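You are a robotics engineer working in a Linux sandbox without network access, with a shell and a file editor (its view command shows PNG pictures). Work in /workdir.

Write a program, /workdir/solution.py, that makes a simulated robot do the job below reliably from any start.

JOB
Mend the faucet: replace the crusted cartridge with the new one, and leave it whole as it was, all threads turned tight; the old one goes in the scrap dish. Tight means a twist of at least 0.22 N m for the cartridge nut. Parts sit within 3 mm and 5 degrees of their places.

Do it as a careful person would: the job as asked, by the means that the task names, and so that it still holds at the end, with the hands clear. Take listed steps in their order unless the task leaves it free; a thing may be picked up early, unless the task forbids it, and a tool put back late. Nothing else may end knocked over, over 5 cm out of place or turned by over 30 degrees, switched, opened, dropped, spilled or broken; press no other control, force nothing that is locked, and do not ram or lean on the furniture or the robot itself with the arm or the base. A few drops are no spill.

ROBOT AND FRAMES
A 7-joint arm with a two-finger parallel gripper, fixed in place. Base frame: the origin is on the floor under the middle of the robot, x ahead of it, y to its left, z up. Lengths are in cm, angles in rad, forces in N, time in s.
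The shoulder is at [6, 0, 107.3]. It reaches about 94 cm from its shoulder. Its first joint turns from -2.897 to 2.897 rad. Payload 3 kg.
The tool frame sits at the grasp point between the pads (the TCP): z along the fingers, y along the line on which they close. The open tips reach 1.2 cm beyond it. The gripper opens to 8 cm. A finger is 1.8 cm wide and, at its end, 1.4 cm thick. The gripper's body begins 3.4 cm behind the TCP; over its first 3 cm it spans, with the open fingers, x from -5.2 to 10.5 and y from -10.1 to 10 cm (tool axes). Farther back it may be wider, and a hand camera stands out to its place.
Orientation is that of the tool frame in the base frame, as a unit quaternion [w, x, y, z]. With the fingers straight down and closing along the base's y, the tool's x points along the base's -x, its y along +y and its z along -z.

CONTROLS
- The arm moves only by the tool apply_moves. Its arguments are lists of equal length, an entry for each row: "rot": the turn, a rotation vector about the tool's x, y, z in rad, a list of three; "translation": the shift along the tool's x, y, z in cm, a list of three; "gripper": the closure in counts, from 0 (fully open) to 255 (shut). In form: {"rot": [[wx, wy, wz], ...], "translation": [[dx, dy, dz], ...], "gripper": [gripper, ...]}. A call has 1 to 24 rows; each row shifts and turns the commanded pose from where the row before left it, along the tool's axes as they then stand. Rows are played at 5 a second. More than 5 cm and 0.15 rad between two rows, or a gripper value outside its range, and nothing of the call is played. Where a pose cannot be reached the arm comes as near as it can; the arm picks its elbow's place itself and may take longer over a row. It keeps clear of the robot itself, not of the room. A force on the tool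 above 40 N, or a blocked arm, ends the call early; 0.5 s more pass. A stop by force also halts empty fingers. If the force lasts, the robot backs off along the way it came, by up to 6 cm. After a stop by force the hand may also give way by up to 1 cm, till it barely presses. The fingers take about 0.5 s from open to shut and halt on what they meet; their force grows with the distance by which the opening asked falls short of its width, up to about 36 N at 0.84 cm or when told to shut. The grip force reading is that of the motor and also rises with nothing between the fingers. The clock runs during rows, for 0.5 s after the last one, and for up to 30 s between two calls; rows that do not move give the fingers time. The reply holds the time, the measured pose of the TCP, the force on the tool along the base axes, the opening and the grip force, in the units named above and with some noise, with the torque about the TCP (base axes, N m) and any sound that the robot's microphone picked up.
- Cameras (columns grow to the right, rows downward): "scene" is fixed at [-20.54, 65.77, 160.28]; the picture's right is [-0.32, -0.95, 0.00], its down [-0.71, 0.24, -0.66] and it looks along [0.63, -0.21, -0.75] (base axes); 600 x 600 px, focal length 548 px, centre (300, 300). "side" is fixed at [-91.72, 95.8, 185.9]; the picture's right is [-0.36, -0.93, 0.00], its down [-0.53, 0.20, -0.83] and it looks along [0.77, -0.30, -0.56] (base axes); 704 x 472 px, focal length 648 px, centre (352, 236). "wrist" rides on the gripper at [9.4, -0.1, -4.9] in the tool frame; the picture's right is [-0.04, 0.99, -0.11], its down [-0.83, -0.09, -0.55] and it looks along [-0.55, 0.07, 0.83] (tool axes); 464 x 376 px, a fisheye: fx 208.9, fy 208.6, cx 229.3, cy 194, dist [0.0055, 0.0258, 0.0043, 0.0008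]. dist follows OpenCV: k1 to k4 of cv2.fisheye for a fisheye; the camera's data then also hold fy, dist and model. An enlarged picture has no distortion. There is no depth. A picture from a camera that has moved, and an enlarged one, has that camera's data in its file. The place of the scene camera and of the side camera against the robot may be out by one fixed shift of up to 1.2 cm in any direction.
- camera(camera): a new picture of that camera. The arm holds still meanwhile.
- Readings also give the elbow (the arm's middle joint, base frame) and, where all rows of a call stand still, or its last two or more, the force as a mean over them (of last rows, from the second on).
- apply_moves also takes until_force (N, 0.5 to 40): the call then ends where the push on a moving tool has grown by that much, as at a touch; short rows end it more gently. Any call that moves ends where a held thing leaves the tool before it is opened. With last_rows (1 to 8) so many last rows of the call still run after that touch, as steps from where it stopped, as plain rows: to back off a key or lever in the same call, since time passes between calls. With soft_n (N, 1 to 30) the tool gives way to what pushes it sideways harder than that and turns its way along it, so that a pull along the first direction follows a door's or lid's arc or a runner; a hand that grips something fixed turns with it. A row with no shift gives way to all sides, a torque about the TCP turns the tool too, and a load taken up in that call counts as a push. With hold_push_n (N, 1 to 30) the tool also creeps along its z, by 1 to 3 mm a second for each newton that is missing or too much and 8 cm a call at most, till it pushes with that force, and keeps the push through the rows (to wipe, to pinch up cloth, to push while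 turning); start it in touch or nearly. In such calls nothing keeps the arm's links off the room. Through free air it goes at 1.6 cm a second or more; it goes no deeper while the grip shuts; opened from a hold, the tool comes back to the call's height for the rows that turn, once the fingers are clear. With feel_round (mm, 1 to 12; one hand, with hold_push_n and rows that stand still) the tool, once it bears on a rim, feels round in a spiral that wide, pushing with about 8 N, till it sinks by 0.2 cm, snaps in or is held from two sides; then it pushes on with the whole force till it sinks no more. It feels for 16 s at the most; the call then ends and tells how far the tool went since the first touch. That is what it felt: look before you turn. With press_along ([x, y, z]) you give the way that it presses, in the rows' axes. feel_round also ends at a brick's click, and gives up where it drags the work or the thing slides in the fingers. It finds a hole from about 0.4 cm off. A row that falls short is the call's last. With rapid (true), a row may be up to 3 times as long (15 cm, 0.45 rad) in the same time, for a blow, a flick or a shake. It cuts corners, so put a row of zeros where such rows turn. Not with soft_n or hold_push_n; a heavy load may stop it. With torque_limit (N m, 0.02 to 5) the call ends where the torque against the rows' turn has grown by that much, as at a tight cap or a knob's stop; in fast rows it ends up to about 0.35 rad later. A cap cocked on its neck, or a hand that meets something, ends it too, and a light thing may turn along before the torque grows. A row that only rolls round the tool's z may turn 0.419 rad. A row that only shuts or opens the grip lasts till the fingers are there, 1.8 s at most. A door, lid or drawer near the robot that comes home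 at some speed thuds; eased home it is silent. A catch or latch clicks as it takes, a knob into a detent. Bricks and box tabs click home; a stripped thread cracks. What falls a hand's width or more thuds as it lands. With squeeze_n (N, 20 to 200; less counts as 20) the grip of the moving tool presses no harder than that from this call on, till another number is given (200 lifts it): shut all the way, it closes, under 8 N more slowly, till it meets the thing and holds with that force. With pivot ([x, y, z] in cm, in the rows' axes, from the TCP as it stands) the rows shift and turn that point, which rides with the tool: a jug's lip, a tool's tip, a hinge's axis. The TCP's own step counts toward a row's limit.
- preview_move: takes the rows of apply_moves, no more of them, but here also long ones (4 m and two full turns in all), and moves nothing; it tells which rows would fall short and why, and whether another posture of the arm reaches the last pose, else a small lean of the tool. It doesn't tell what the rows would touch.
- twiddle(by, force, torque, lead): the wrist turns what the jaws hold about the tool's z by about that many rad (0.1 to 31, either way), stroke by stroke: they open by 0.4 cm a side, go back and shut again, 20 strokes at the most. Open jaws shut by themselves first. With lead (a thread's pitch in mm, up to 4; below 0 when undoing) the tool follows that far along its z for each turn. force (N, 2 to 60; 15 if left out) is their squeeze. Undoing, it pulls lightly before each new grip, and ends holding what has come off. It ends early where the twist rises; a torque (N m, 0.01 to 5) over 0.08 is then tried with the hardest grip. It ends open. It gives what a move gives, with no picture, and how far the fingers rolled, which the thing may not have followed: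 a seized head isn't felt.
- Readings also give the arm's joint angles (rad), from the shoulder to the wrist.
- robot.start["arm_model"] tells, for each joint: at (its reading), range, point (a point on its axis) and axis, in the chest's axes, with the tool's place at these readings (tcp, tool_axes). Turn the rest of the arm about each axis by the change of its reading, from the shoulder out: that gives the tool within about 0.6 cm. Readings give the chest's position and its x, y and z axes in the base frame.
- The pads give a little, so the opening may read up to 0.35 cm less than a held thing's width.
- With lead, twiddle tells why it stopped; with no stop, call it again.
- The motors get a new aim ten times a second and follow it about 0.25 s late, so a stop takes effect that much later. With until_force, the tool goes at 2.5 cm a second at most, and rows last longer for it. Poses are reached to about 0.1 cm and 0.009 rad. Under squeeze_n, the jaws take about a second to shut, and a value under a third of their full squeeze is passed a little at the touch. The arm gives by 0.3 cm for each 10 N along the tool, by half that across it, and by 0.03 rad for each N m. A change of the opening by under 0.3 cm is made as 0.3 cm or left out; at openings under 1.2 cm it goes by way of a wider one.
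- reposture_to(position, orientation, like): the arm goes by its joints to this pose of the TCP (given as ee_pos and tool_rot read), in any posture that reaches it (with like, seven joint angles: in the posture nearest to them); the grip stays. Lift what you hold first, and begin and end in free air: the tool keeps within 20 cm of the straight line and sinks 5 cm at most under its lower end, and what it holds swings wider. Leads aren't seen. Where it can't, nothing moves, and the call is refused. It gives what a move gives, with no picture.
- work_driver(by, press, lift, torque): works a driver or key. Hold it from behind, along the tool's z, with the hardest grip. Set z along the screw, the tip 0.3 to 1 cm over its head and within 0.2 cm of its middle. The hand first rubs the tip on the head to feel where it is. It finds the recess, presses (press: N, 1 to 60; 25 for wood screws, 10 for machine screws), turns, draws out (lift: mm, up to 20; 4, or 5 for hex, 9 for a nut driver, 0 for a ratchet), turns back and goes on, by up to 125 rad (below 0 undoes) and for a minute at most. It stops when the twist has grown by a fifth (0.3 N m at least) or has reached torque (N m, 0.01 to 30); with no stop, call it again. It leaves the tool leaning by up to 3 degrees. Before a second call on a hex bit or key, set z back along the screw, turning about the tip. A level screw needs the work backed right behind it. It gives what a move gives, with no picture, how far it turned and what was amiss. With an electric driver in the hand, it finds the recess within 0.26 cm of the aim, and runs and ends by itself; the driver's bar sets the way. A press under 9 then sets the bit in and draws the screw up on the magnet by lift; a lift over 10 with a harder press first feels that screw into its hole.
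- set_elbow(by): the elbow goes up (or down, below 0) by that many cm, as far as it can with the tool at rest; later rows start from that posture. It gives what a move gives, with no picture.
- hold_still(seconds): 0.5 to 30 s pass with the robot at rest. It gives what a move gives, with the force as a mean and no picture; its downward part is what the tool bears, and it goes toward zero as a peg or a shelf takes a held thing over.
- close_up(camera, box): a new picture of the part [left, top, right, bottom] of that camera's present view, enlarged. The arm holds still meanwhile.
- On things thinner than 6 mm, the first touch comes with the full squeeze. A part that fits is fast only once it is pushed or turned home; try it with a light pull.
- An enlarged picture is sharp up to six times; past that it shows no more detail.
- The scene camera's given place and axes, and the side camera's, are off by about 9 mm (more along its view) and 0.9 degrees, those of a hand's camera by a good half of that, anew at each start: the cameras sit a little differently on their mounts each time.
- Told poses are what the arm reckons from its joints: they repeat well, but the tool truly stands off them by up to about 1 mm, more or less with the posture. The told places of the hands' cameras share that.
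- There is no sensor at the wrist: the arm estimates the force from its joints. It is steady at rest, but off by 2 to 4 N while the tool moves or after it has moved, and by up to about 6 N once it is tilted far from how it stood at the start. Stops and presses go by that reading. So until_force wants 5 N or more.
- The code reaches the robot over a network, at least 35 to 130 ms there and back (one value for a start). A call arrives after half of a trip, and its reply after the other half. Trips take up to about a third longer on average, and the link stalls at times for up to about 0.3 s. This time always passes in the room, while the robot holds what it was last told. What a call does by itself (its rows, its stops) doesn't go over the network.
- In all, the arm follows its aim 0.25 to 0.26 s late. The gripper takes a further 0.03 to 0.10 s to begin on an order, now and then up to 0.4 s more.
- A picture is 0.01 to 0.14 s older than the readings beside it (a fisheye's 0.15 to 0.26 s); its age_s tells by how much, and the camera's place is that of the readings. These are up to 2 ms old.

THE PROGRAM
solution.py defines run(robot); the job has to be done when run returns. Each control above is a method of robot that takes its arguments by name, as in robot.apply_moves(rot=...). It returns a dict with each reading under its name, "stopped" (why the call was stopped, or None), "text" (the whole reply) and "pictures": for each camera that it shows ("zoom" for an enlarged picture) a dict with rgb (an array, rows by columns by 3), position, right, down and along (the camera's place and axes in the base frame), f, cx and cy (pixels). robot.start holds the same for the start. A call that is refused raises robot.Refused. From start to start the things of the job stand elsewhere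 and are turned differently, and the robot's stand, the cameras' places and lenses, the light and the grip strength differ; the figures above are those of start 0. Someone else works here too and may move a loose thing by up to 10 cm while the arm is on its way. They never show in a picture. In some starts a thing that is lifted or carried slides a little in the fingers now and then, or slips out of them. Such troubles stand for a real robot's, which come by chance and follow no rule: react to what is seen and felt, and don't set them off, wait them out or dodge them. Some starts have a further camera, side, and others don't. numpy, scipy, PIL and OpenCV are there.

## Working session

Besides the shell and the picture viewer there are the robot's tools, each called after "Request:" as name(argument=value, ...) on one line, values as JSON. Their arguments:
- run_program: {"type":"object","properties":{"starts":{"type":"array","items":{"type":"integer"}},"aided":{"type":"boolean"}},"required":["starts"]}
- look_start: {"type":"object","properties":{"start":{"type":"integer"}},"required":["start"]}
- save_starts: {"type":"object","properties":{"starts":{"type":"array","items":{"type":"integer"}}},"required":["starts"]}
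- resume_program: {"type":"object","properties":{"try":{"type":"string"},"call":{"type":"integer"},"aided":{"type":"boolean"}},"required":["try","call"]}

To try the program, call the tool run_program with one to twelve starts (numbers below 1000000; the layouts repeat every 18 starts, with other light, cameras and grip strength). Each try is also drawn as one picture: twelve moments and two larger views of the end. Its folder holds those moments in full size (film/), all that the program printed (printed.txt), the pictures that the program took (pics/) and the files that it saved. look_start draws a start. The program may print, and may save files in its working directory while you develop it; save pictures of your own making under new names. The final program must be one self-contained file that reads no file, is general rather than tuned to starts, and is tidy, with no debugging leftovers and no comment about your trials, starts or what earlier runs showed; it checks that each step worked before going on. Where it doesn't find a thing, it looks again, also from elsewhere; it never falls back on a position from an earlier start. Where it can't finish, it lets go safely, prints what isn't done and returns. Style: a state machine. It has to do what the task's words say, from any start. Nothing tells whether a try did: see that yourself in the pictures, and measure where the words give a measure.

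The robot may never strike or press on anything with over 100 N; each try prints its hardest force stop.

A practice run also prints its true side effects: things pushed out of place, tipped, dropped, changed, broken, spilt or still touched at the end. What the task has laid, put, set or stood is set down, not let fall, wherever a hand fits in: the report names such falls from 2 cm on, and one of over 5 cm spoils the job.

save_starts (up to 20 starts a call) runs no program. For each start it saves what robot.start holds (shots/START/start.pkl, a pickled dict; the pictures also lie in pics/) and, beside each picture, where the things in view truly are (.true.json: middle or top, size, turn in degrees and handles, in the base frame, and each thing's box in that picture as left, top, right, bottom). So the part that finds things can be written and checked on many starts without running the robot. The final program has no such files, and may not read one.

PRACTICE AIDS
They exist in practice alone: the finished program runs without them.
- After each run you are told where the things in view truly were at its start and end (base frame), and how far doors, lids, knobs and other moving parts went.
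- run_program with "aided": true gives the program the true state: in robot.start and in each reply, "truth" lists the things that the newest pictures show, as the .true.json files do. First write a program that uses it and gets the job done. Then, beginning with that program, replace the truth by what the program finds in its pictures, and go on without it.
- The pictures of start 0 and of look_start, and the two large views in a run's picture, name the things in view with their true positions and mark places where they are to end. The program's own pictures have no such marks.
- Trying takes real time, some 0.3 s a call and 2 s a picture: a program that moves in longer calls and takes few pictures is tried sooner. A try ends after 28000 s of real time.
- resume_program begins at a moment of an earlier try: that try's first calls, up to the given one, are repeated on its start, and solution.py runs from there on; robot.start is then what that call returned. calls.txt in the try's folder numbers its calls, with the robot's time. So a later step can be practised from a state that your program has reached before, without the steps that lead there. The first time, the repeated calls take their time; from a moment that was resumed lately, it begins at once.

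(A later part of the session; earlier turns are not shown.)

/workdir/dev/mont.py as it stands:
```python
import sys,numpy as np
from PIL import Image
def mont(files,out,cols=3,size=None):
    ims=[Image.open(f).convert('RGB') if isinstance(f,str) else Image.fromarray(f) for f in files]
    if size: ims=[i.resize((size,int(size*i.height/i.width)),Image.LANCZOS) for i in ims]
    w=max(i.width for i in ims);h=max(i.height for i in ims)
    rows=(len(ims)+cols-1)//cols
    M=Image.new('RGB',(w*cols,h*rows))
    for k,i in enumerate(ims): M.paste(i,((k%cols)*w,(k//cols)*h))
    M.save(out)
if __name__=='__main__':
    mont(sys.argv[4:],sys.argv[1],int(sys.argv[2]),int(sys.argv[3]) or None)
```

Request:
run_program(starts=[249,250,251,252,253,254,255,256,257,258,259,260])

```text
start 249: the program ran to its end; ended at 638 s after 334 calls; force stops 0; side effects: none; picture: runs/091_start249/film.png
truly, at the start (base frame, cm): new cartridge middle [13.6, 77.6, 76.4], turned -156.0 degrees; faucet shroud middle [26.0, 63.5, 81.1], turned -30.0 degrees; faucet lever middle [29.0, 61.8, 84.3], turned -30.0 degrees; faucet scrap top [56.7, 38.5, 73.6], turned -66.0 degrees
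truly, at the end (base frame, cm): new cartridge middle [25.9, 63.4, 81.6], turned -31.0 degrees; faucet shroud middle [26.0, 63.5, 81.1], turned -30.0 degrees; faucet lever middle [29.0, 61.8, 84.3], turned -30.0 degrees; crusted cartridge middle [56.6, 38.5, 76.8], turned -10.0 degrees; faucet scrap top [56.7, 38.5, 73.6], turned -66.0 degrees; leaflet middle [44.2, 86.5, 86.8], turned -12.0 degrees
The lever is set aside.
The shroud is set aside.
The cartridge nut is set aside.
The crusted cartridge is put in the scrap dish.
The new cartridge is fitted.
The cartridge nut is fitted.
The shroud is fitted.
The lever is fitted.
The faucet is mended.

start 250: the program ran to its end; ended at 613 s after 320 calls; force stops 1, the hardest at 40 N; side effects: none; picture: runs/091_start250/film.png
truly, at the start (base frame, cm): new cartridge middle [31.4, 75.4, 76.9], turned -117.0 degrees; faucet shroud middle [34.6, 46.2, 81.9], turned -48.0 degrees; faucet lever middle [37.1, 43.5, 85.4], turned -48.0 degrees; faucet scrap top [62.2, 20.0, 73.9], turned -68.0 degrees; scrap dish middle [62.2, 20.0, 74.9], turned -68.0 degrees
truly, at the end (base frame, cm): new cartridge middle [34.5, 46.1, 82.5], turned -47.0 degrees; faucet shroud middle [34.6, 46.2, 81.9], turned -50.0 degrees; faucet lever middle [37.1, 43.5, 85.4], turned -47.0 degrees; crusted cartridge middle [62.0, 20.1, 77.3], turned -30.0 degrees; faucet scrap top [62.2, 20.0, 73.9], turned -68.0 degrees; leaflet middle [64.6, 53.9, 86.7], turned -68.0 degrees
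The lever is set aside.
The shroud is set aside.
The cartridge nut is set aside.
The crusted cartridge is put in the scrap dish.
The new cartridge is fitted.
The cartridge nut is fitted.
The shroud is fitted.
The lever is fitted.
The faucet is mended.

start 251: the program ran to its end; ended at 643 s after 333 calls; force stops 1, the hardest at 40 N; side effects: none; picture: runs/091_start251/film.png
truly, at the start (base frame, cm): new cartridge middle [10.7, 56.3, 76.7], turned 69.0 degrees; faucet shroud middle [26.0, 54.0, 81.5], turned -44.0 degrees; faucet lever middle [28.5, 51.6, 84.8], turned -44.0 degrees; faucet scrap top [39.0, 24.3, 73.8], turned -69.0 degrees; scrap dish middle [39.0, 24.3, 74.9], turned -69.0 degrees
truly, at the end (base frame, cm): new cartridge middle [25.9, 53.9, 82.1], turned -43.0 degrees; faucet shroud middle [26.0, 54.0, 81.5], turned -45.0 degrees; faucet lever middle [28.6, 51.6, 84.8], turned -43.0 degrees; crusted cartridge middle [38.9, 24.3, 77.1], turned -10.0 degrees; faucet scrap top [39.0, 24.3, 73.8], turned -69.0 degrees; leaflet middle [43.3, 67.2, 86.2], turned -31.0 degrees; scrap dish middle [39.0, 24.3, 74.9], turned -69.0 degrees
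The lever is set aside.
The shroud is set aside.
The cartridge nut is set aside.
The crusted cartridge is put in the scrap dish.
The new cartridge is fitted.
The cartridge nut is fitted.
The shroud is fitted.
The lever is fitted.
The faucet is mended.

start 252: the program ran to its end; ended at 1010 s after 518 calls; force stops 0; side effects: none; picture: runs/091_start252/film.png
truly, at the start (base frame, cm): new cartridge middle [33.5, 69.1, 77.1], turned -175.0 degrees; faucet shroud middle [36.0, 55.1, 81.9], turned -43.0 degrees; faucet lever middle [38.6, 52.7, 85.2], turned -43.0 degrees; faucet scrap top [41.8, 30.5, 74.2], turned -30.0 degrees; scrap dish middle [41.8, 30.5, 75.2], turned -30.0 degrees
truly, at the end (base frame, cm): new cartridge middle [35.9, 55.0, 82.4], turned -43.0 degrees; faucet shroud middle [36.0, 55.1, 81.9], turned -43.0 degrees; faucet lever middle [38.6, 52.7, 85.2], turned -43.0 degrees; crusted cartridge middle [41.0, 31.8, 77.5], turned -45.0 degrees; faucet scrap top [41.8, 30.5, 74.2], turned -30.0 degrees; leaflet middle [44.0, 80.9, 87.2], turned -47.0 degrees; scrap dish middle [41.8, 30.5, 75.2], turned -30.0 degrees
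The lever is set aside.
The shroud is set aside.
park (cartridge nut): it slipped out of the fingers
The cartridge nut is set aside.
scrap (crusted cartridge): it slipped out of the fingers
drag (crusted cartridge): the fingers met something on their way round it
grip (crusted cartridge): the fingers didn't close on it
release (crusted cartridge): it is not where it was
The crusted cartridge is put in the scrap dish.
The new cartridge is fitted.
approach (cartridge nut): it is not where it was
The cartridge nut is fitted.
The shroud is fitted.
The lever is fitted.
The faucet is mended.

start 253: the program ran to its end; ended at 1061 s after 605 calls; force stops 0; side effects: none; picture: runs/091_start253/film.png
truly, at the start (base frame, cm): new cartridge middle [45.3, 21.9, 77.1], turned -180.0 degrees; faucet shroud middle [57.5, 9.1, 82.0], turned -97.0 degrees; faucet lever middle [57.0, 5.5, 85.4], turned -97.0 degrees; faucet scrap top [45.3, -12.7, 74.1], turned -76.0 degrees; scrap dish middle [45.3, -12.7, 75.1], turned -76.0 degrees
truly, at the end (base frame, cm): new cartridge middle [57.4, 9.1, 82.6], turned -97.0 degrees; faucet shroud middle [57.5, 9.1, 82.0], turned -144.0 degrees; faucet lever middle [57.0, 5.5, 85.4], turned -97.0 degrees; crusted cartridge middle [45.2, -12.7, 77.5], turned -70.0 degrees; faucet scrap top [45.3, -12.7, 74.1], turned -76.0 degrees; leaflet middle [80.7, 8.5, 86.8], turned -100.0 degrees; scrap dish middle [45.3, -12.7, 75.1], turned -76.0 degrees
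The lever is set aside.
park (shroud): it slipped out of the fingers
release (shroud): it is not where it was
park (shroud): it slipped out of the fingers
seek (shroud): the fingers didn't close on it
The shroud is set aside.
The cartridge nut is set aside.
The crusted cartridge is put in the scrap dish.
The new cartridge is fitted.
The cartridge nut is fitted.
The shroud is fitted.
The lever is fitted.
The faucet is mended.

start 254: the program ran to its end; ended at 599 s after 316 calls; force stops 0; side effects: none; picture: runs/091_start254/film.png
truly, at the start (base frame, cm): new cartridge middle [17.5, 71.1, 77.7], turned 33.0 degrees; faucet shroud middle [48.3, 56.5, 82.5], turned -47.0 degrees; faucet lever middle [50.7, 53.9, 85.7], turned -47.0 degrees; faucet scrap top [71.0, 30.5, 74.8], turned -8.0 degrees; scrap dish middle [71.0, 30.5, 75.8], turned -8.0 degrees
truly, at the end (base frame, cm): new cartridge middle [48.2, 56.4, 83.0], turned -47.0 degrees; faucet shroud middle [48.3, 56.5, 82.5], turned -60.0 degrees; faucet lever middle [50.7, 53.9, 85.7], turned -47.0 degrees; crusted cartridge middle [71.1, 30.6, 78.0], turned -10.0 degrees; faucet scrap top [71.0, 30.5, 74.8], turned -8.0 degrees; leaflet middle [59.5, 74.2, 86.7], turned -55.0 degrees; scrap dish middle [71.0, 30.5, 75.8], turned -8.0 degrees
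The lever is set aside.
The shroud is set aside.
The cartridge nut is set aside.
The crusted cartridge is put in the scrap dish.
The new cartridge is fitted.
The cartridge nut is fitted.
The shroud is fitted.
The lever is fitted.
The faucet is mended.

start 255: the program ran to its end; ended at 714 s after 378 calls; force stops 0; side effects: none; picture: runs/091_start255/film.png
truly, at the start (base frame, cm): new cartridge middle [18.2, 78.4, 77.6], turned -160.0 degrees; faucet shroud middle [30.4, 71.5, 82.4], turned -41.0 degrees; faucet lever middle [33.0, 69.2, 85.6], turned -41.0 degrees; faucet scrap top [46.6, 47.6, 74.8], turned -25.0 degrees
truly, at the end (base frame, cm): new cartridge middle [30.3, 71.5, 82.9], turned -41.0 degrees; faucet shroud middle [30.4, 71.5, 82.4], turned -40.0 degrees; faucet lever middle [33.0, 69.2, 85.6], turned -41.0 degrees; crusted cartridge middle [46.5, 47.6, 78.0], turned 10.0 degrees; faucet scrap top [46.6, 47.6, 74.8], turned -25.0 degrees; leaflet middle [60.5, 86.7, 88.2], turned -56.0 degrees; scrap dish middle [46.6, 47.6, 75.8], turned -25.0 degrees
The lever is set aside.
The shroud is set aside.
park (cartridge nut): it slipped out of the fingers
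The cartridge nut is set aside.
The crusted cartridge is put in the scrap dish.
The new cartridge is fitted.
The cartridge nut is fitted.
The shroud is fitted.
The lever is fitted.
The faucet is mended.

start 256: the program ran to its end; ended at 804 s after 410 calls; force stops 0; side effects: none; picture: runs/091_start256/film.png
truly, at the start (base frame, cm): new cartridge middle [9.5, 64.8, 76.5], turned 90.0 degrees; faucet shroud middle [20.8, 52.5, 81.3], turned -36.0 degrees; faucet lever middle [23.6, 50.5, 84.5], turned -36.0 degrees; faucet scrap top [33.2, 29.5, 73.7], turned -47.0 degrees; leaflet middle [41.5, 63.3, 86.6], turned -19.0 degrees; scrap dish middle [33.2, 29.5, 74.7], turned -47.0 degrees
truly, at the end (base frame, cm): new cartridge middle [20.7, 52.4, 81.8], turned -35.0 degrees; faucet shroud middle [20.8, 52.5, 81.3], turned -36.0 degrees; faucet lever middle [23.6, 50.5, 84.5], turned -35.0 degrees; crusted cartridge middle [33.3, 29.6, 76.9], turned 10.0 degrees; faucet scrap top [33.2, 29.5, 73.7], turned -47.0 degrees; leaflet middle [41.5, 63.3, 86.6], turned -19.0 degrees; scrap dish middle [33.2, 29.5, 74.7], turned -47.0 degrees
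The lever is set aside.
The shroud is set aside.
The cartridge nut is set aside.
The crusted cartridge is put in the scrap dish.
approach (new cartridge): it is not where it was
The new cartridge is fitted.
The cartridge nut is fitted.
The shroud is fitted.
The lever is fitted.
The faucet is mended.

start 257: the program ran to its end; ended at 807 s after 390 calls; force stops 0; side effects: none; picture: runs/091_start257/film.png
truly, at the start (base frame, cm): new cartridge middle [14.8, 79.1, 77.9], turned -84.0 degrees; faucet shroud middle [37.1, 64.0, 82.8], turned -51.0 degrees; faucet lever middle [39.4, 61.2, 86.1], turned -51.0 degrees; faucet scrap top [50.2, 39.8, 74.9], turned 0.0 degrees; scrap dish middle [50.2, 39.8, 76.0], turned 0.0 degrees
truly, at the end (base frame, cm): new cartridge middle [37.1, 63.9, 83.3], turned -48.0 degrees; faucet shroud middle [37.1, 64.0, 82.8], turned -51.0 degrees; faucet lever middle [39.5, 61.2, 86.1], turned -50.0 degrees; crusted cartridge middle [50.1, 40.0, 78.3], turned -10.0 degrees; faucet scrap top [50.2, 39.8, 74.9], turned 0.0 degrees; leaflet middle [61.6, 67.5, 88.6], turned -44.0 degrees; scrap dish middle [50.2, 39.8, 76.0], turned 0.0 degrees
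The lever is set aside.
The shroud is set aside.
The cartridge nut is set aside.
The crusted cartridge is put in the scrap dish.
The new cartridge is fitted.
approach (cartridge nut): it is not where it was
The cartridge nut is fitted.
The shroud is fitted.
The lever is fitted.
The faucet is mended.

start 258: the program ran to its end; ended at 655 s after 334 calls; force stops 0; side effects: none; picture: runs/091_start258/film.png
truly, at the start (base frame, cm): new cartridge middle [14.6, 71.7, 77.5], turned 7.0 degrees; faucet shroud middle [26.6, 61.0, 82.4], turned -37.0 degrees; faucet lever middle [29.4, 58.8, 85.7], turned -37.0 degrees; faucet scrap top [39.8, 35.2, 74.6], turned -49.0 degrees
truly, at the end (base frame, cm): new cartridge middle [26.5, 60.9, 82.9], turned -37.0 degrees; faucet shroud middle [26.6, 61.0, 82.4], turned -38.0 degrees; faucet lever middle [29.4, 58.9, 85.7], turned -37.0 degrees; crusted cartridge middle [39.8, 35.2, 77.9], turned 10.0 degrees; faucet scrap top [39.8, 35.2, 74.6], turned -49.0 degrees; leaflet middle [41.5, 77.3, 87.3], turned -39.0 degrees; scrap dish middle [39.8, 35.2, 75.7], turned -49.0 degrees
The lever is set aside.
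The shroud is set aside.
The cartridge nut is set aside.
The crusted cartridge is put in the scrap dish.
The new cartridge is fitted.
The cartridge nut is fitted.
The shroud is fitted.
The lever is fitted.
The faucet is mended.

start 259: the program ran to its end; ended at 400 s after 223 calls; force stops 0; side effects: none; picture: runs/091_start259/film.png
truly, at the start (base frame, cm): new cartridge middle [10.5, 51.1, 76.6], turned 115.0 degrees; faucet shroud middle [26.0, 54.0, 81.4], turned -49.0 degrees; faucet lever middle [28.3, 51.4, 84.6], turned -49.0 degrees; faucet scrap top [45.2, 33.5, 73.8], turned -93.0 degrees; scrap dish middle [45.2, 33.5, 74.9], turned -93.0 degrees
truly, at the end (base frame, cm): new cartridge middle [10.5, 51.1, 76.6], turned 115.0 degrees; faucet shroud middle [26.0, 54.0, 81.4], turned -49.0 degrees; faucet lever middle [29.0, 50.6, 82.9], turned -48.0 degrees; crusted cartridge middle [25.8, 53.9, 81.9], turned -49.0 degrees; faucet scrap top [45.2, 33.5, 73.8], turned -93.0 degrees; scrap dish middle [45.2, 33.5, 74.9], turned -93.0 degrees; leaflet middle [38.1, 76.4, 86.4], turned -55.0 degrees
park (lever): it slipped out of the fingers
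The lever is nowhere to be seen.
Not done: the lever is not set aside.
Not done: the shroud is not set aside.
Not done: the cartridge nut is not set aside.
Not done: the crusted cartridge is not put in the scrap dish.
Not done: the new cartridge is not fitted.
Not done: the cartridge nut is not fitted.
Not done: the shroud is not fitted.
Not done: the lever is not fitted.

start 260: the program ran to its end; ended at 639 s after 319 calls; force stops 0; side effects: none; picture: runs/091_start260/film.png
truly, at the start (base frame, cm): new cartridge middle [5.2, 69.3, 76.4], turned 158.0 degrees; faucet shroud middle [37.3, 60.7, 81.1], turned -2.0 degrees; faucet lever middle [40.8, 60.6, 84.4], turned -2.0 degrees; faucet scrap top [63.6, 49.1, 73.6], turned 4.0 degrees
truly, at the end (base frame, cm): new cartridge middle [37.3, 60.6, 81.7], turned -2.0 degrees; faucet shroud middle [37.3, 60.7, 81.1], turned 1.0 degrees; faucet lever middle [40.8, 60.6, 84.4], turned -2.0 degrees; crusted cartridge middle [63.6, 48.9, 76.8], turned -10.0 degrees; faucet scrap top [63.6, 49.1, 73.6], turned 4.0 degrees; leaflet middle [40.5, 81.0, 86.7], turned -1.0 degrees; scrap dish middle [63.6, 49.1, 74.6], turned 4.0 degrees
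The lever is set aside.
The shroud is set aside.
The cartridge nut is set aside.
The crusted cartridge is put in the scrap dish.
The new cartridge is fitted.
The cartridge nut is fitted.
The shroud is fitted.
The lever is fitted.
The faucet is mended.
```

```bash
cd /workdir && ls runs/091_start259/pics | head -80; sed -n 40,100p runs/091_start259/calls.txt | cut -c1-200
```

```text
000_scene.json
000_scene.png
000_side.json
000_side.png
000_wrist.json
000_wrist.png
001_scene.json
001_scene.png
006_wrist.json
006_wrist.png
009_wrist.json
009_wrist.png
012_wrist.json
012_wrist.png
018_zoom.json
018_zoom.png
025_zoom.json
025_zoom.png
031_zoom.json
031_zoom.png
036_zoom.json
036_zoom.png
041_zoom.json
041_zoom.png
049_zoom.json
049_zoom.png
060_zoom.json
060_zoom.png
072_wrist.json
072_wrist.png
077_wrist.json
077_wrist.png
082_wrist.json
082_wrist.png
088_zoom.json
088_zoom.png
093_zoom.json
093_zoom.png
098_zoom.json
098_zoom.png
103_zoom.json
103_zoom.png
108_zoom.json
108_zoom.png
113_zoom.json
113_zoom.png
119_zoom.json
119_zoom.png
124_zoom.json
124_zoom.png
128_zoom.json
128_zoom.png
134_zoom.json
134_zoom.png
139_zoom.json
139_zoom.png
143_zoom.json
143_zoom.png
149_zoom.json
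149_zoom.png
154_zoom.json
154_zoom.png
158_zoom.json
158_zoom.png
163_zoom.json
163_zoom.png
167_zoom.json
167_zoom.png
172_zoom.json
172_zoom.png
176_zoom.json
176_zoom.png
181_zoom.json
181_zoom.png
185_zoom.json
185_zoom.png
190_zoom.json
190_zoom.png
194_zoom.json
194_zoom.png
40 63.0 s apply_moves
41 63.7 s apply_moves
42 65.9 s apply_moves
43 67.6 s apply_moves
44 69.0 s apply_moves
45 71.7 s apply_moves
46 72.9 s apply_moves
47 73.9 s hold_still
48 74.0 s close_up
49 74.9 s apply_moves
50 76.9 s apply_moves
51 77.8 s apply_moves
52 79.2 s apply_moves
53 82.1 s apply_moves
54 86.0 s apply_moves
55 86.8 s apply_moves
56 87.8 s hold_still
57 87.8 s camera
58 92.6 s apply_moves
59 93.3 s apply_moves
60 94.4 s hold_still
61 94.4 s camera
62 98.5 s apply_moves
63 99.2 s apply_moves
64 100.3 s hold_still
65 100.3 s camera
66 103.8 s apply_moves
67 105.0 s apply_moves
68 107.9 s apply_moves
69 108.9 s hold_still
70 109.0 s close_up
71 113.2 s apply_moves
72 114.0 s apply_moves
73 115.0 s hold_still
74 115.1 s close_up
75 118.5 s apply_moves
76 119.3 s apply_moves
77 120.3 s hold_still
78 120.4 s close_up
79 128.9 s apply_moves
80 132.6 s apply_moves
81 133.7 s hold_still
82 133.7 s close_up
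83 137.2 s apply_moves
84 137.9 s apply_moves
85 139.0 s hold_still
86 139.0 s close_up
87 143.4 s apply_moves
88 144.2 s apply_moves
89 145.2 s hold_still
90 145.3 s close_up
91 153.0 s apply_moves
92 156.1 s apply_moves
93 157.6 s apply_moves
94 158.7 s hold_still
95 158.7 s close_up
96 163.2 s apply_moves
97 163.9 s apply_moves
98 164.9 s hold_still
99 165.0 s close_up
100 168.4 s apply_moves
```

View /workdir/runs/091_start259/film.png

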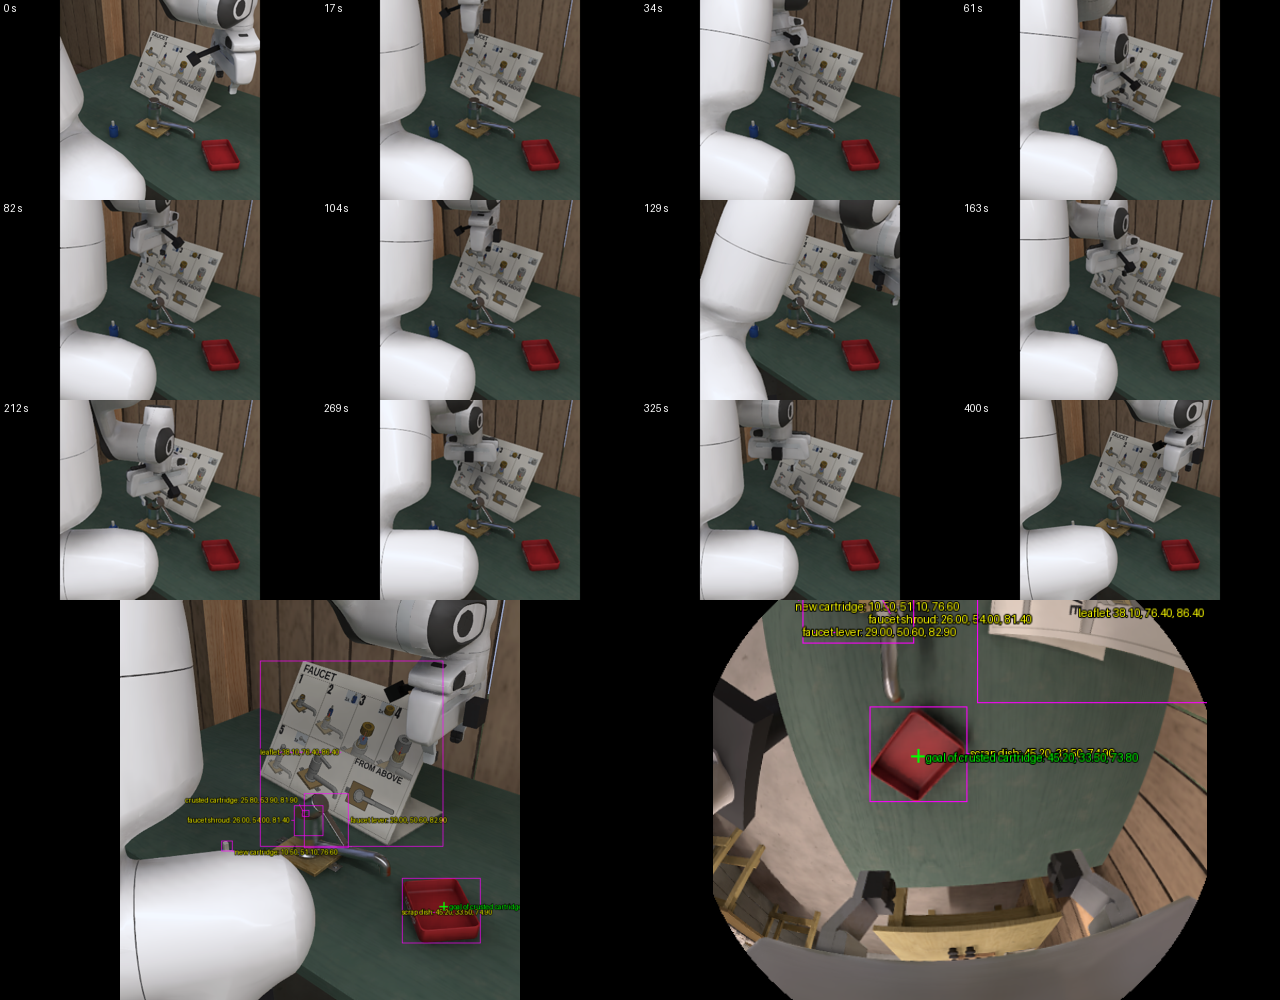

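```bash
cd /workdir && cat src/b_shapes.py src/d_finding.py
```

```text
# ------------------------------------------------------------------ shapes
# Each shape stands on its origin. The spout and the lever point along x, and a cartridge's
# key along -y. The faucet and its parts share one size factor, which is measured.

USUAL_SIZE = 0.97
BOARD_TOP = 0.78
DISH_FLOOR = 0.4
DISH_ROOM = (5.0, 3.8, 3.2)     # how far from the dish's origin a thing in it has its middle
LEAFLET_LEAN = 1.09

BASE = (Shape(0.4)
        .block((0, 0, BOARD_TOP / 2), (12, 10, BOARD_TOP))
        .block((7.06, 0, 0.1), (2.1, 2.25, 0.2)).block((-7.06, 0, 0.1), (2.1, 2.25, 0.2))
        .rod(3.05, BOARD_TOP * UP, 1.32 * UP, marked=False).rim(3.05, 1.32)
        .rod(2.56, 1.4 * UP, 5.3 * UP).rod(2.845, 5.7 * UP, 6.6 * UP)
        .rod(0.95, (2.6, 0, 3.8), (9, 0, 5.45)).rod(0.87, (9, 0, 5.45), (16, 0, 7.3))
        .rod(0.95, (16, 0, 7.3), (18.4, 0, 6.8), marked=False)
        .rod(1.0, (18.6, 0, 4.3), (18.3, 0, 7.1), marked=False))
BODY = Shape(0.4).add(BASE).rim(2.845, 6.6).drum(2.04, 6.6, 8.06)
CARTRIDGE = (Shape(0.25).drum(1.735, 0, 3.78).rod(1.14, 3.78 * UP, 4.63 * UP).rim(1.14, 4.63)
             .block((0, 0, 5.74), (0.89, 0.89, 2.06), rounding=0.07)
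             .block((0, -1.85, 2.49), (0.58, 0.42, 1.8), rounding=0.07))
KEY_FACE = np.array([(x, -2.08, z) for x in (-0.15, 0.15) for z in (1.9, 2.3, 2.7, 3.1)])
NUT = Shape(0.3).drum(2.465, 0, 2.39).rim(1.22, 2.39, outward=-1).rim(2.1, 0, -1, -1)
SHROUD = (Shape(0.3, chrome=True).drum(2.845, 0, 3.58)
          .rim(1.33, 3.58, outward=-1).rim(2.65, 0, -1, -1))
LEVER = (Shape(0.3, chrome=True).drum(2.1, 0, 2.78, 0.37)
         .block((5.5, 0, 2.27), (7.9, 1.52, 0.46), rounding=0.15))
LEVER_DROOP = 0.14      # how far the lever's arm slopes down when it lies on its side
DISH = (Shape(0.5).block((0, 0, DISH_FLOOR / 2), (11, 8.4, DISH_FLOOR), marked=False)
        .block((0, 4.62, 1.37), (11, 0.25, 2.74)).block((0, -4.62, 1.37), (11, 0.25, 2.74))
        .block((6.0, 0, 1.37), (0.25, 8.2, 2.74)).block((-6.0, 0, 1.37), (0.25, 8.2, 2.74)))
LEAFLET_FACE = pose(turn=(LEAFLET_LEAN, 0, 0)) @ pose((0, 14.8, 0))
LEAFLET = (Shape(1.0).add(Shape(1.0).block((0, 0, 0), (41.2, 29.6, 0.2)), LEAFLET_FACE)
           .block((0, 9.6, 0.1), (41.2, 19, 0.2), marked=False))


@dataclass(frozen=True)
class Hold:
    """Where a part can be pinched: how high, how wide, and at which turns about its axis."""
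    height: float
    width: float
    turns: tuple = tuple(range(0, 360, 10))
    cost: float = 0.0
    flats: bool = False     # whether the pads close on flat faces, which fixes the part's turn


@dataclass(frozen=True)
class Kind:
    shape: Shape
    seat: float         # height of its foot over the bench when it is fitted
    entry: float        # how far over that it begins to fit closely
    rest: float         # how far over that it may stand until it is pushed or turned home
    is_round: bool
    holds: tuple


CARTRIDGE_KIND = Kind(CARTRIDGE, 5.61, 2.45, 0.3, False, (
    Hold(6.15, 0.89, (0, 90, 180, 270), flats=True),
    Hold(2.7, 3.47, (*range(40, 141, 10), *range(220, 321, 10)), cost=2),
    Hold(6.2, 1.1, cost=6)))
NUT_KIND = Kind(NUT, 7.32, 1.0, 0.6, True, (
    Hold(2.05, 5.05),
    Hold(1.2, 5.05, cost=2),
    Hold(0.65, 5.05, cost=5)))
SHROUD_KIND = Kind(SHROUD, 6.61, 3.1, 0.5, True, (
    Hold(3.3, 5.69),
    Hold(1.6, 5.69, cost=2)))
LEVER_KIND = Kind(LEVER, 10.48, 1.9, 0.6, False, (
    Hold(2.2, 4.2, (0, 180)),
    Hold(2.2, 4.2, cost=1),
    Hold(0.8, 4.2, (80, 90, 100, 260, 270, 280), cost=2),
    Hold(0.35, 4.2, (80, 90, 100, 260, 270, 280), cost=4),
    Hold(0.8, 4.2, cost=8)))
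FAUCET = (Shape(0.4).add(BASE).add(SHROUD, pose(SHROUD_KIND.seat * UP))
          .add(LEVER, pose(LEVER_KIND.seat * UP)))

# The hand, in the tool frame: palm, connector, camera with its stalk, and wrist.
PALM = Shape(1.0).block((0, 0, -4.9), (4.4, 20.2, 3.0)).block((0, 0, -8.4), (6.2, 20.2, 4.0))
HAND = (Shape(1.0).add(PALM).block((-4.0, 0, -8.7), (2.4, 9.0, 5.4))
        .block((10.3, 0, -6.3), (2.8, 3.0, 2.8), (0, -0.58, 0))
        .rod(0.7, (10.3, 0, -7.0), (3.0, 0, -11.5)).rod(5.5, -30 * UP, -11 * UP))


@lru_cache(maxsize=None)
def fingers(gap):
    shape = Shape(0.6)
    for side in (1, -1):
        shape.block((0, side * (gap / 2 + 0.7), 0.15), (1.8, 1.4, 2.1))
        shape.block((0, side * (gap / 2 + 1.7), -2.1), (2.0, 2.0, 2.6))
    return shape


# ----------------------------------------------------------------- finding

SURE = 0.55     # the share of an outline that has to show for a part to count as seen
LIKELY = 0.4    # the same where nothing could be mistaken for it
BENCH_HEIGHTS = np.arange(66.0, 83.0, 4.0)
# How far a part may be off along x, y and z, and about x and y.
PLAY_IN_SEAT = (0.05, 0.05, 0.2, 0.01, 0.01)
PLAY_ON_TOP = (0.3, 0.3, 0, 0, 0)


def likeliest(frames, shares, count):
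    return frames[np.argsort(-shares)[:count]]


def find_faucet(views, places, spread):
    """The whole faucet: a wooden board with bare bench round it, and the right outline."""
    ring = np.array([level(a) for a in np.arange(16) * math.pi / 8])
    frames = pose(places)
    shares = (colour_share(4.3 * ring + BOARD_TOP * UP, frames, views, "other")
              * colour_share(10 * ring, frames, views, "bench")
              - colour_share(3 * ring, frames, views, "red"))
    guesses = spread_over(likeliest(places, shares, 250), headings(36))
    return search(FAUCET.scaled(USUAL_SIZE), guesses, views, (0.8, 0.8, spread, 0, 0, 0.1), 0.6,
                  final=0.15)


def measure_faucet(views, rough, mount):
    """Fit the faucet's frame, its size factor and the camera's seat to all these pictures.

    Until the seat is known the pictures disagree, so each one is first matched by itself.
    """
    spread = np.array([2, 2, 2, 0.05, 0.03] + [0.35, 0.35, 0.7] + [0.008] * 3)
    alone = np.array([0.8, 0.8, 1.0, 0.01, 0.01, 0.03])
    guesses = nudged(rough, np.random.default_rng(0).normal(size=(1500, 6)) * alone)
    frames = [search(FAUCET.scaled(USUAL_SIZE), guesses, [view], alone / 2, 0.5)[1]
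              for view in views]

    def apply(values):
        mount.error = pose(values[5:8], values[8:])
        return nudged(rough, np.r_[values[:3], values[3] * UP]), USUAL_SIZE + values[4]

    def misses(values):
        frame, scale = apply(values)
        return np.concatenate([values / spread] + [w * m.misses(view, frame, scale / size) / 0.1
                                                   for view, m, w in zip(views, matches, weights)])

    fitted, size = np.zeros(len(spread)), USUAL_SIZE
    for tolerance in (0.06, 0.2, 0.15, 0.1, 0.08, 0.06, 0.05, 0.04, 0.04):
        matches = [visible_match(FAUCET.scaled(size), f, v, ()) for f, v in zip(frames, views)]
        weights = [np.sqrt(m.weight * m.closeness(tolerance)) for m in matches]
        fitted = least_squares(misses, fitted, x_scale=spread, loss="soft_l1", f_scale=2).x
        faucet, size = apply(fitted)
        frames = [faucet] * len(views)
    return faucet, size


def find_leaflet(views, middle, others):
    """The leaflet: a leaning sheet whose foot stands on bare bench."""
    across = np.linspace(-18, 18, 7)
    sheet = placed(LEAFLET_FACE, np.array([(x, y, 0) for x in across for y in (-12.5, 0)]))
    bare = np.array([(x, -2.5, 0) for x in (-24, *across, 24)] + [(-24, 1, 0), (24, 1, 0)])
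    places = disc(middle, 50, 2.0)
    ring = np.array([4 * level(a) for a in np.arange(8) * math.pi / 4])
    on_border = np.abs(colour_share(ring, pose(places), views, "bench") - 0.5) < 0.3
    frames = spread_over(places[on_border], headings(60))
    frames = frames[((frames[:, :3, 3] - middle) * frames[:, :3, 1]).sum(1) > 0]
    shares = (colour_share(sheet, frames, views, "other")
              * colour_share(bare, frames, views, "bench"))
    return search(LEAFLET, likeliest(frames, shares, 1500), views, (1.5, 1.5, 0, 0, 0, 0.06), 1.2,
                  others, final=0.3)


def find_dish(views, middle, others):
    """The scrap dish, which is the one large red thing on the bench."""
    places = disc(middle, 65, 1.0)
    shares = colour_share(disc(1.5 * UP, 4.5, 1.5), pose(places), views, "red")
    if shares.max() < 0.3:
        return 0.0, None
    guesses = spread_over(likeliest(places, shares, 40), headings(18, math.pi))
    return search(DISH, guesses, views, (0.6, 0.6, 0, 0, 0, 0.1), 0.6, others, final=0.2)


def resting_frames(part, place, height):
    """For each face of the part, the frames in which it may lie on it near this place."""
    counts = (1, 24, 1) if part.kind.is_round else (24,) * 4
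    for quarter, count in enumerate(counts):
        droop = LEVER_DROOP if part.kind is LEVER_KIND and quarter % 2 else 0
        face = (pose(turn=(0, droop, 0)) @ pose(turn=(quarter * math.pi / 2, 0, 0))
                @ pose(-part.centre))
        sides = part.shape.solids[0].half[0]
        face[2, 3] += sides if quarter % 2 else -placed(face, part.shape.skin)[:, 2].min()
        yield spread_over(disc((*place[:2], height), 4.2, 0.7), headings(count) @ face)


def tumbled_frames(part, place, scatter, count=15000):
    """Frames for a part that has come to rest near a place, turned any way."""
    dice = np.random.default_rng(0)
    turns = Rotation.from_quat(dice.normal(size=(count, 4))).as_rotvec()
    return pose(place + dice.normal(size=(count, 3)) * scatter, turns) @ pose(-part.centre)


def key_shows(part, frame, views, others):
    """From -1 to 1, how well the colours bear out a cartridge's pale key in this frame."""
    key, votes = placed(frame, KEY_FACE * part.size), []
    for view in views:
        missing, inside = view.sample(view.colours["blue"] | view.colours["bench"],
                                      key + 0.15 * frame[:3, 1])
        shown = inside & view.open_to(key, [Thing("", part.shape, frame), *others], 0.0)
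        votes.extend(np.where(missing[shown], -1, 1))
    return sum(votes) / max(len(votes), len(key))


def find_part(part, views, place, height, others):
    """A part near a place: upright, in its seat, or however it may have fallen."""
    shape, turn = part.shape, 0 if part.kind.is_round else 0.1
    on_faucet = place[2] > height + 6

    def best(guesses, spread, tolerance, handicap):
        seen, frame = search(shape, guesses, views, spread, tolerance, others)
        if part.kind is CARTRIDGE_KIND:
            frame = max(frame @ headings(36), key=lambda f: (
                score(shape, f, views, others) + 0.05 * key_shows(part, f, views, others)))
            frame = refine(shape, frame, views, spread, others, (0.08, 0.05, 0.04))
            seen = belief(shape, frame, views, others)
        points = placed(frame, np.vstack([shape.skin, part.centre]))
        gaps = [points[:, 2].min() - height]
        if not on_faucet:
            gaps += [other.distance(points).min() / 2 for other in others]
        return seen - handicap + min(0.0, min(gaps) + 0.2), frame

    if on_faucet:
        seated = spread_over(np.outer(np.arange(0, part.kind.entry, 0.15), UP),
                             part.seat @ headings(36 if turn else 1))
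        found = [best(seated, (*PLAY_IN_SEAT, turn), 0.2, 0.0)]
        tumbled = tumbled_frames(part, place, (0.8, 0.8, 1.2))
    else:
        found = [best(frames, (0.3, 0.3, 0.06, 0.005, 0.005, 0.1), 0.3, 0.0)
                 for frames in resting_frames(part, place, height)]
        tumbled = tumbled_frames(part, place + 0.5 * UP, (1.5, 1.5, 0.5))
    if max(found, key=first)[0] < 0.78:
        leaning = np.repeat([frame for _, frame in found], 16, axis=0)
        found += [best(guesses, (0.5,) * 3 + (0.15,) * 3, 0.5, 0.06)
                  for guesses in (leaning, tumbled)]
    return max(found, key=first)
```

```bash
cd /workdir && cd runs/091_start259/pics && python3 /workdir/dev/mont.py /tmp/m259.png 3 400 049_zoom.png 060_zoom.png 072_wrist.png 088_zoom.png 093_zoom.png 098_zoom.png 103_zoom.png 108_zoom.png 113_zoom.png; cat /workdir/src/c_vision.py | sed -n 120,285p; ls /workdir/dev
```

```text
                blank[rows[chosen], columns[chosen]] = 0
                labels = cv2.distanceTransformWithLabels(blank, cv2.DIST_L2, 5,
                                                         labelType=cv2.DIST_LABEL_PIXEL)[1]
                nearest[k] = chosen[labels - 1]
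        return points, nearest

    def match(self, shape, frames, every=1):
        """Pair the shape's outline, in each of these frames, with the picture's edges."""
        relative = inverse(self.frame) @ frames
        edge, along, outward, weight = shape.outline(inverse(relative)[..., :3, 3], every)
        local = placed(relative, edge)
        pixels = self.lens(local)
        run = self.lens(placed(relative, edge + 0.02 * along)) - pixels
        normal = unit(run[..., ::-1] * [-1, 1])
        angle = np.arctan2(normal[..., 1], normal[..., 0])
        bins = np.rint(angle * EDGE_BINS / math.pi).astype(np.int32) % EDGE_BINS
        rows, columns, inside = self.index(pixels)
        points, nearest = self.edges
        depth = local[..., 2] if self.fisheye is None else np.linalg.norm(local, axis=-1)
        return Match(edge, outward, pixels, normal, points[nearest[bins, rows, columns]],
                     np.abs(depth) / self.focal[0], weight, inside)


@dataclass
class Match:
    edge: np.ndarray        # outline points in the shape's frame
    outward: np.ndarray     # the shape's normals there
    pixels: np.ndarray      # where the points would show
    normal: np.ndarray
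    found: np.ndarray       # the nearest edge point that runs the same way
    pixel_size: np.ndarray
    weight: np.ndarray
    inside: np.ndarray

    def closeness(self, tolerance):
        miss = np.linalg.norm(self.found - self.pixels, axis=-1)
        return np.exp(-0.5 * miss ** 2 / ((tolerance / self.pixel_size) ** 2 + 1))

    def misses(self, view, frames, scale=1.0):
        """By how many cm the outline would lie beside its edges with the shape in these frames."""
        pixels = view.project(placed(frames, self.edge * scale))
        return ((pixels - self.found) * self.normal).sum(-1) * self.pixel_size


def rough_scores(shape, frames, views, tolerance, marks=130):
    """For many frames at once, the share of the outline that the pictures bear out."""
    every = max(1, round(len(shape.marks) / marks))
    scores = np.zeros(len(frames))
    for start in range(0, len(frames), 1000):
        for view in views:
            m = view.match(shape, frames[start:start + 1000], every)
            hits = (m.weight * m.inside * m.closeness(tolerance)).sum(-1)
            scores[start:start + 1000] += hits / (m.weight.sum(-1) + 1e-6)
    return scores / len(views)


def visible_match(shape, frame, view, others):
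    """A match in which hidden parts of the outline carry no weight."""
    m = view.match(shape, frame)
    eye = placed(inverse(frame), view.eye[None])[0]
    m.weight = (m.weight * m.inside * ~shape.hides(m.edge, eye)
                * view.open_to(placed(frame, m.edge), others, margin=-0.04))
    return m


def score(shape, frame, views, others=(), tolerance=0.05):
    """The share of the visible outline that lies on edges in the pictures."""
    matches = [visible_match(shape, frame, view, others) for view in views]
    hits = sum((m.weight * m.closeness(tolerance)).sum() for m in matches)
    return hits / max(sum(m.weight.sum() for m in matches), 10)


def nudged(frame, step):
    """The frame shifted and turned about its own origin, along the outer axes."""
    origin = pose(frame[..., :3, 3])
    return origin @ pose(step[..., :3], step[..., 3:]) @ inverse(origin) @ frame


def refine(shape, frame, views, freedom, others, tolerances):
    """Least-squares fit of the outline to the edges.

    freedom is how far each of the frame's six coordinates may be off.
    """
    free = np.flatnonzero(freedom)
    prior, total = np.asarray(freedom)[free] ** -2.0, np.zeros(6)
    for tolerance in tolerances:
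        matches = [visible_match(shape, frame, view, others) for view in views]
        weight = np.concatenate([m.weight * m.closeness(tolerance) for m in matches]) / 0.1 ** 2
        probes = nudged(frame, np.vstack([np.zeros(6), 1e-4 * np.eye(6)[free]]))
        misses = np.hstack([m.misses(view, probes) for view, m in zip(views, matches)])
        slope = (misses[1:] - misses[0]) / 1e-4
        step = np.zeros(6)
        step[free] = -np.linalg.solve(slope * weight @ slope.T + np.diag(prior),
                                      slope @ (weight * misses[0]) + prior * total[free])
        total += step
        frame = nudged(frame, step)
    return frame


def colour_share(points, frames, views, colour):
    """For each frame, the share of its points in view that show this colour."""
    hits, seen = np.zeros(len(frames)), np.zeros(len(frames))
    for start in range(0, len(frames), 5000):
        batch = slice(start, start + 5000)
        for view in views:
            shows, inside = view.sample(view.colours[colour], placed(frames[batch], points))
            hits[batch] += (shows & inside).sum(-1)
            seen[batch] += inside.sum(-1)
    return hits / np.maximum(seen, 0.5 * len(points))


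def belief(shape, frame, views, others=(), tolerance=0.05):
    """Like score, but the edges that the thing would cover must be missing as well.

    Chrome that mirrors the bench can't be told from it, so edges missing there count less.
    """
    thing, hits, total = Thing("", shape, frame), 0.0, 0.0
    for view in views:
        m = visible_match(shape, frame, view, others)
        hit = m.weight * m.closeness(tolerance)
        faint = (shape.chrome & (m.outward @ frame[2, :3] < 0.25)
                 & view.sample(view.colours["bench"], placed(frame, m.edge))[0])
        hits += hit.sum()
        total += (m.weight - 0.6 * faint * (m.weight - hit)).sum()
        for other in others:
            if thing.hides(other.skin, view.eye, 0.0).any():
                rest = [o for o in others if o is not other]
                m = visible_match(other.shape, other.frame, view, rest)
                covered = m.weight * thing.hides(placed(other.frame, m.edge), view.eye, -0.2)
                hits += (covered * (1 - m.closeness(tolerance / 2))).sum() / 2
                total += covered.sum() / 2
    return hits / max(total, 0.15 * len(shape.marks))


def spread_over(places, frames):
    """Every one of these frames, shifted to every one of these places."""
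    return (pose(places)[:, None] @ frames).reshape(-1, 4, 4)


def headings(count, span=2 * math.pi):
    return pose(turn=np.outer(np.arange(count) * span / count, UP))


def search(shape, guesses, views, spread, tolerance, others=(), final=0.05):
    """Let the likeliest guesses climb toward the edges; returns the best belief and frame.

    spread is about how far, in each of the six coordinates, the nearest guess may be off.
    """
    dice = np.random.default_rng(0)
    frames = guesses[np.argsort(-rough_scores(shape, guesses, views, tolerance, marks=70))[:64]]
    for keep, shrink in ((48, 1.0), (32, 0.8), (16, 0.6), (8, 0.4), (5, 0.3)):
        steps = dice.normal(size=(len(frames), 24, 6)) * spread * shrink * 0.7
        steps[:, 0] = 0
        brood = nudged(frames[:, None], steps)
        scores = rough_scores(shape, brood.reshape(-1, 4, 4), views, tolerance * shrink)
        scores = scores.reshape(len(frames), -1)
        frames = brood[np.arange(len(frames)), scores.argmax(1)][np.argsort(-scores.max(1))[:keep]]
    ladder = np.geomspace(max(0.6 * tolerance, final), final, 6)
    frames = [refine(shape, f, views, spread, others, ladder) for f in frames]
    return max(((belief(shape, f, views, others, final), f) for f in frames), key=first)


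a.png
build.sh
c16.py
clean_v1.py
clean_v2.py
clean_v3.py
clean_v4.py
clean_v5.py
clean_v6.py
col.py
cyc.py
dims.py
e1.py
e2.py
e3.py
e4.py
ed.py
fit2.py
fitdims.py
lib0.py
load.py
m0.png
m1.png
m2.png
mkresume.py
mkresume2.py
mont.py
probe.py
r.py
s.sh
src_v2
src_v3
src_v4
summ.sh
t1.py
t10.py
t11.py
t12.py
t13.py
t14.py
t15.py
t16.py
t2.py
t3.py
t4.py
t5.py
t6.py
t7.py
t8.py
t9.py
tail.py
v.sh
w.sh
x1.py
x2.py
x3.py
x4.py
x5.py
x6.py
x7.py
```

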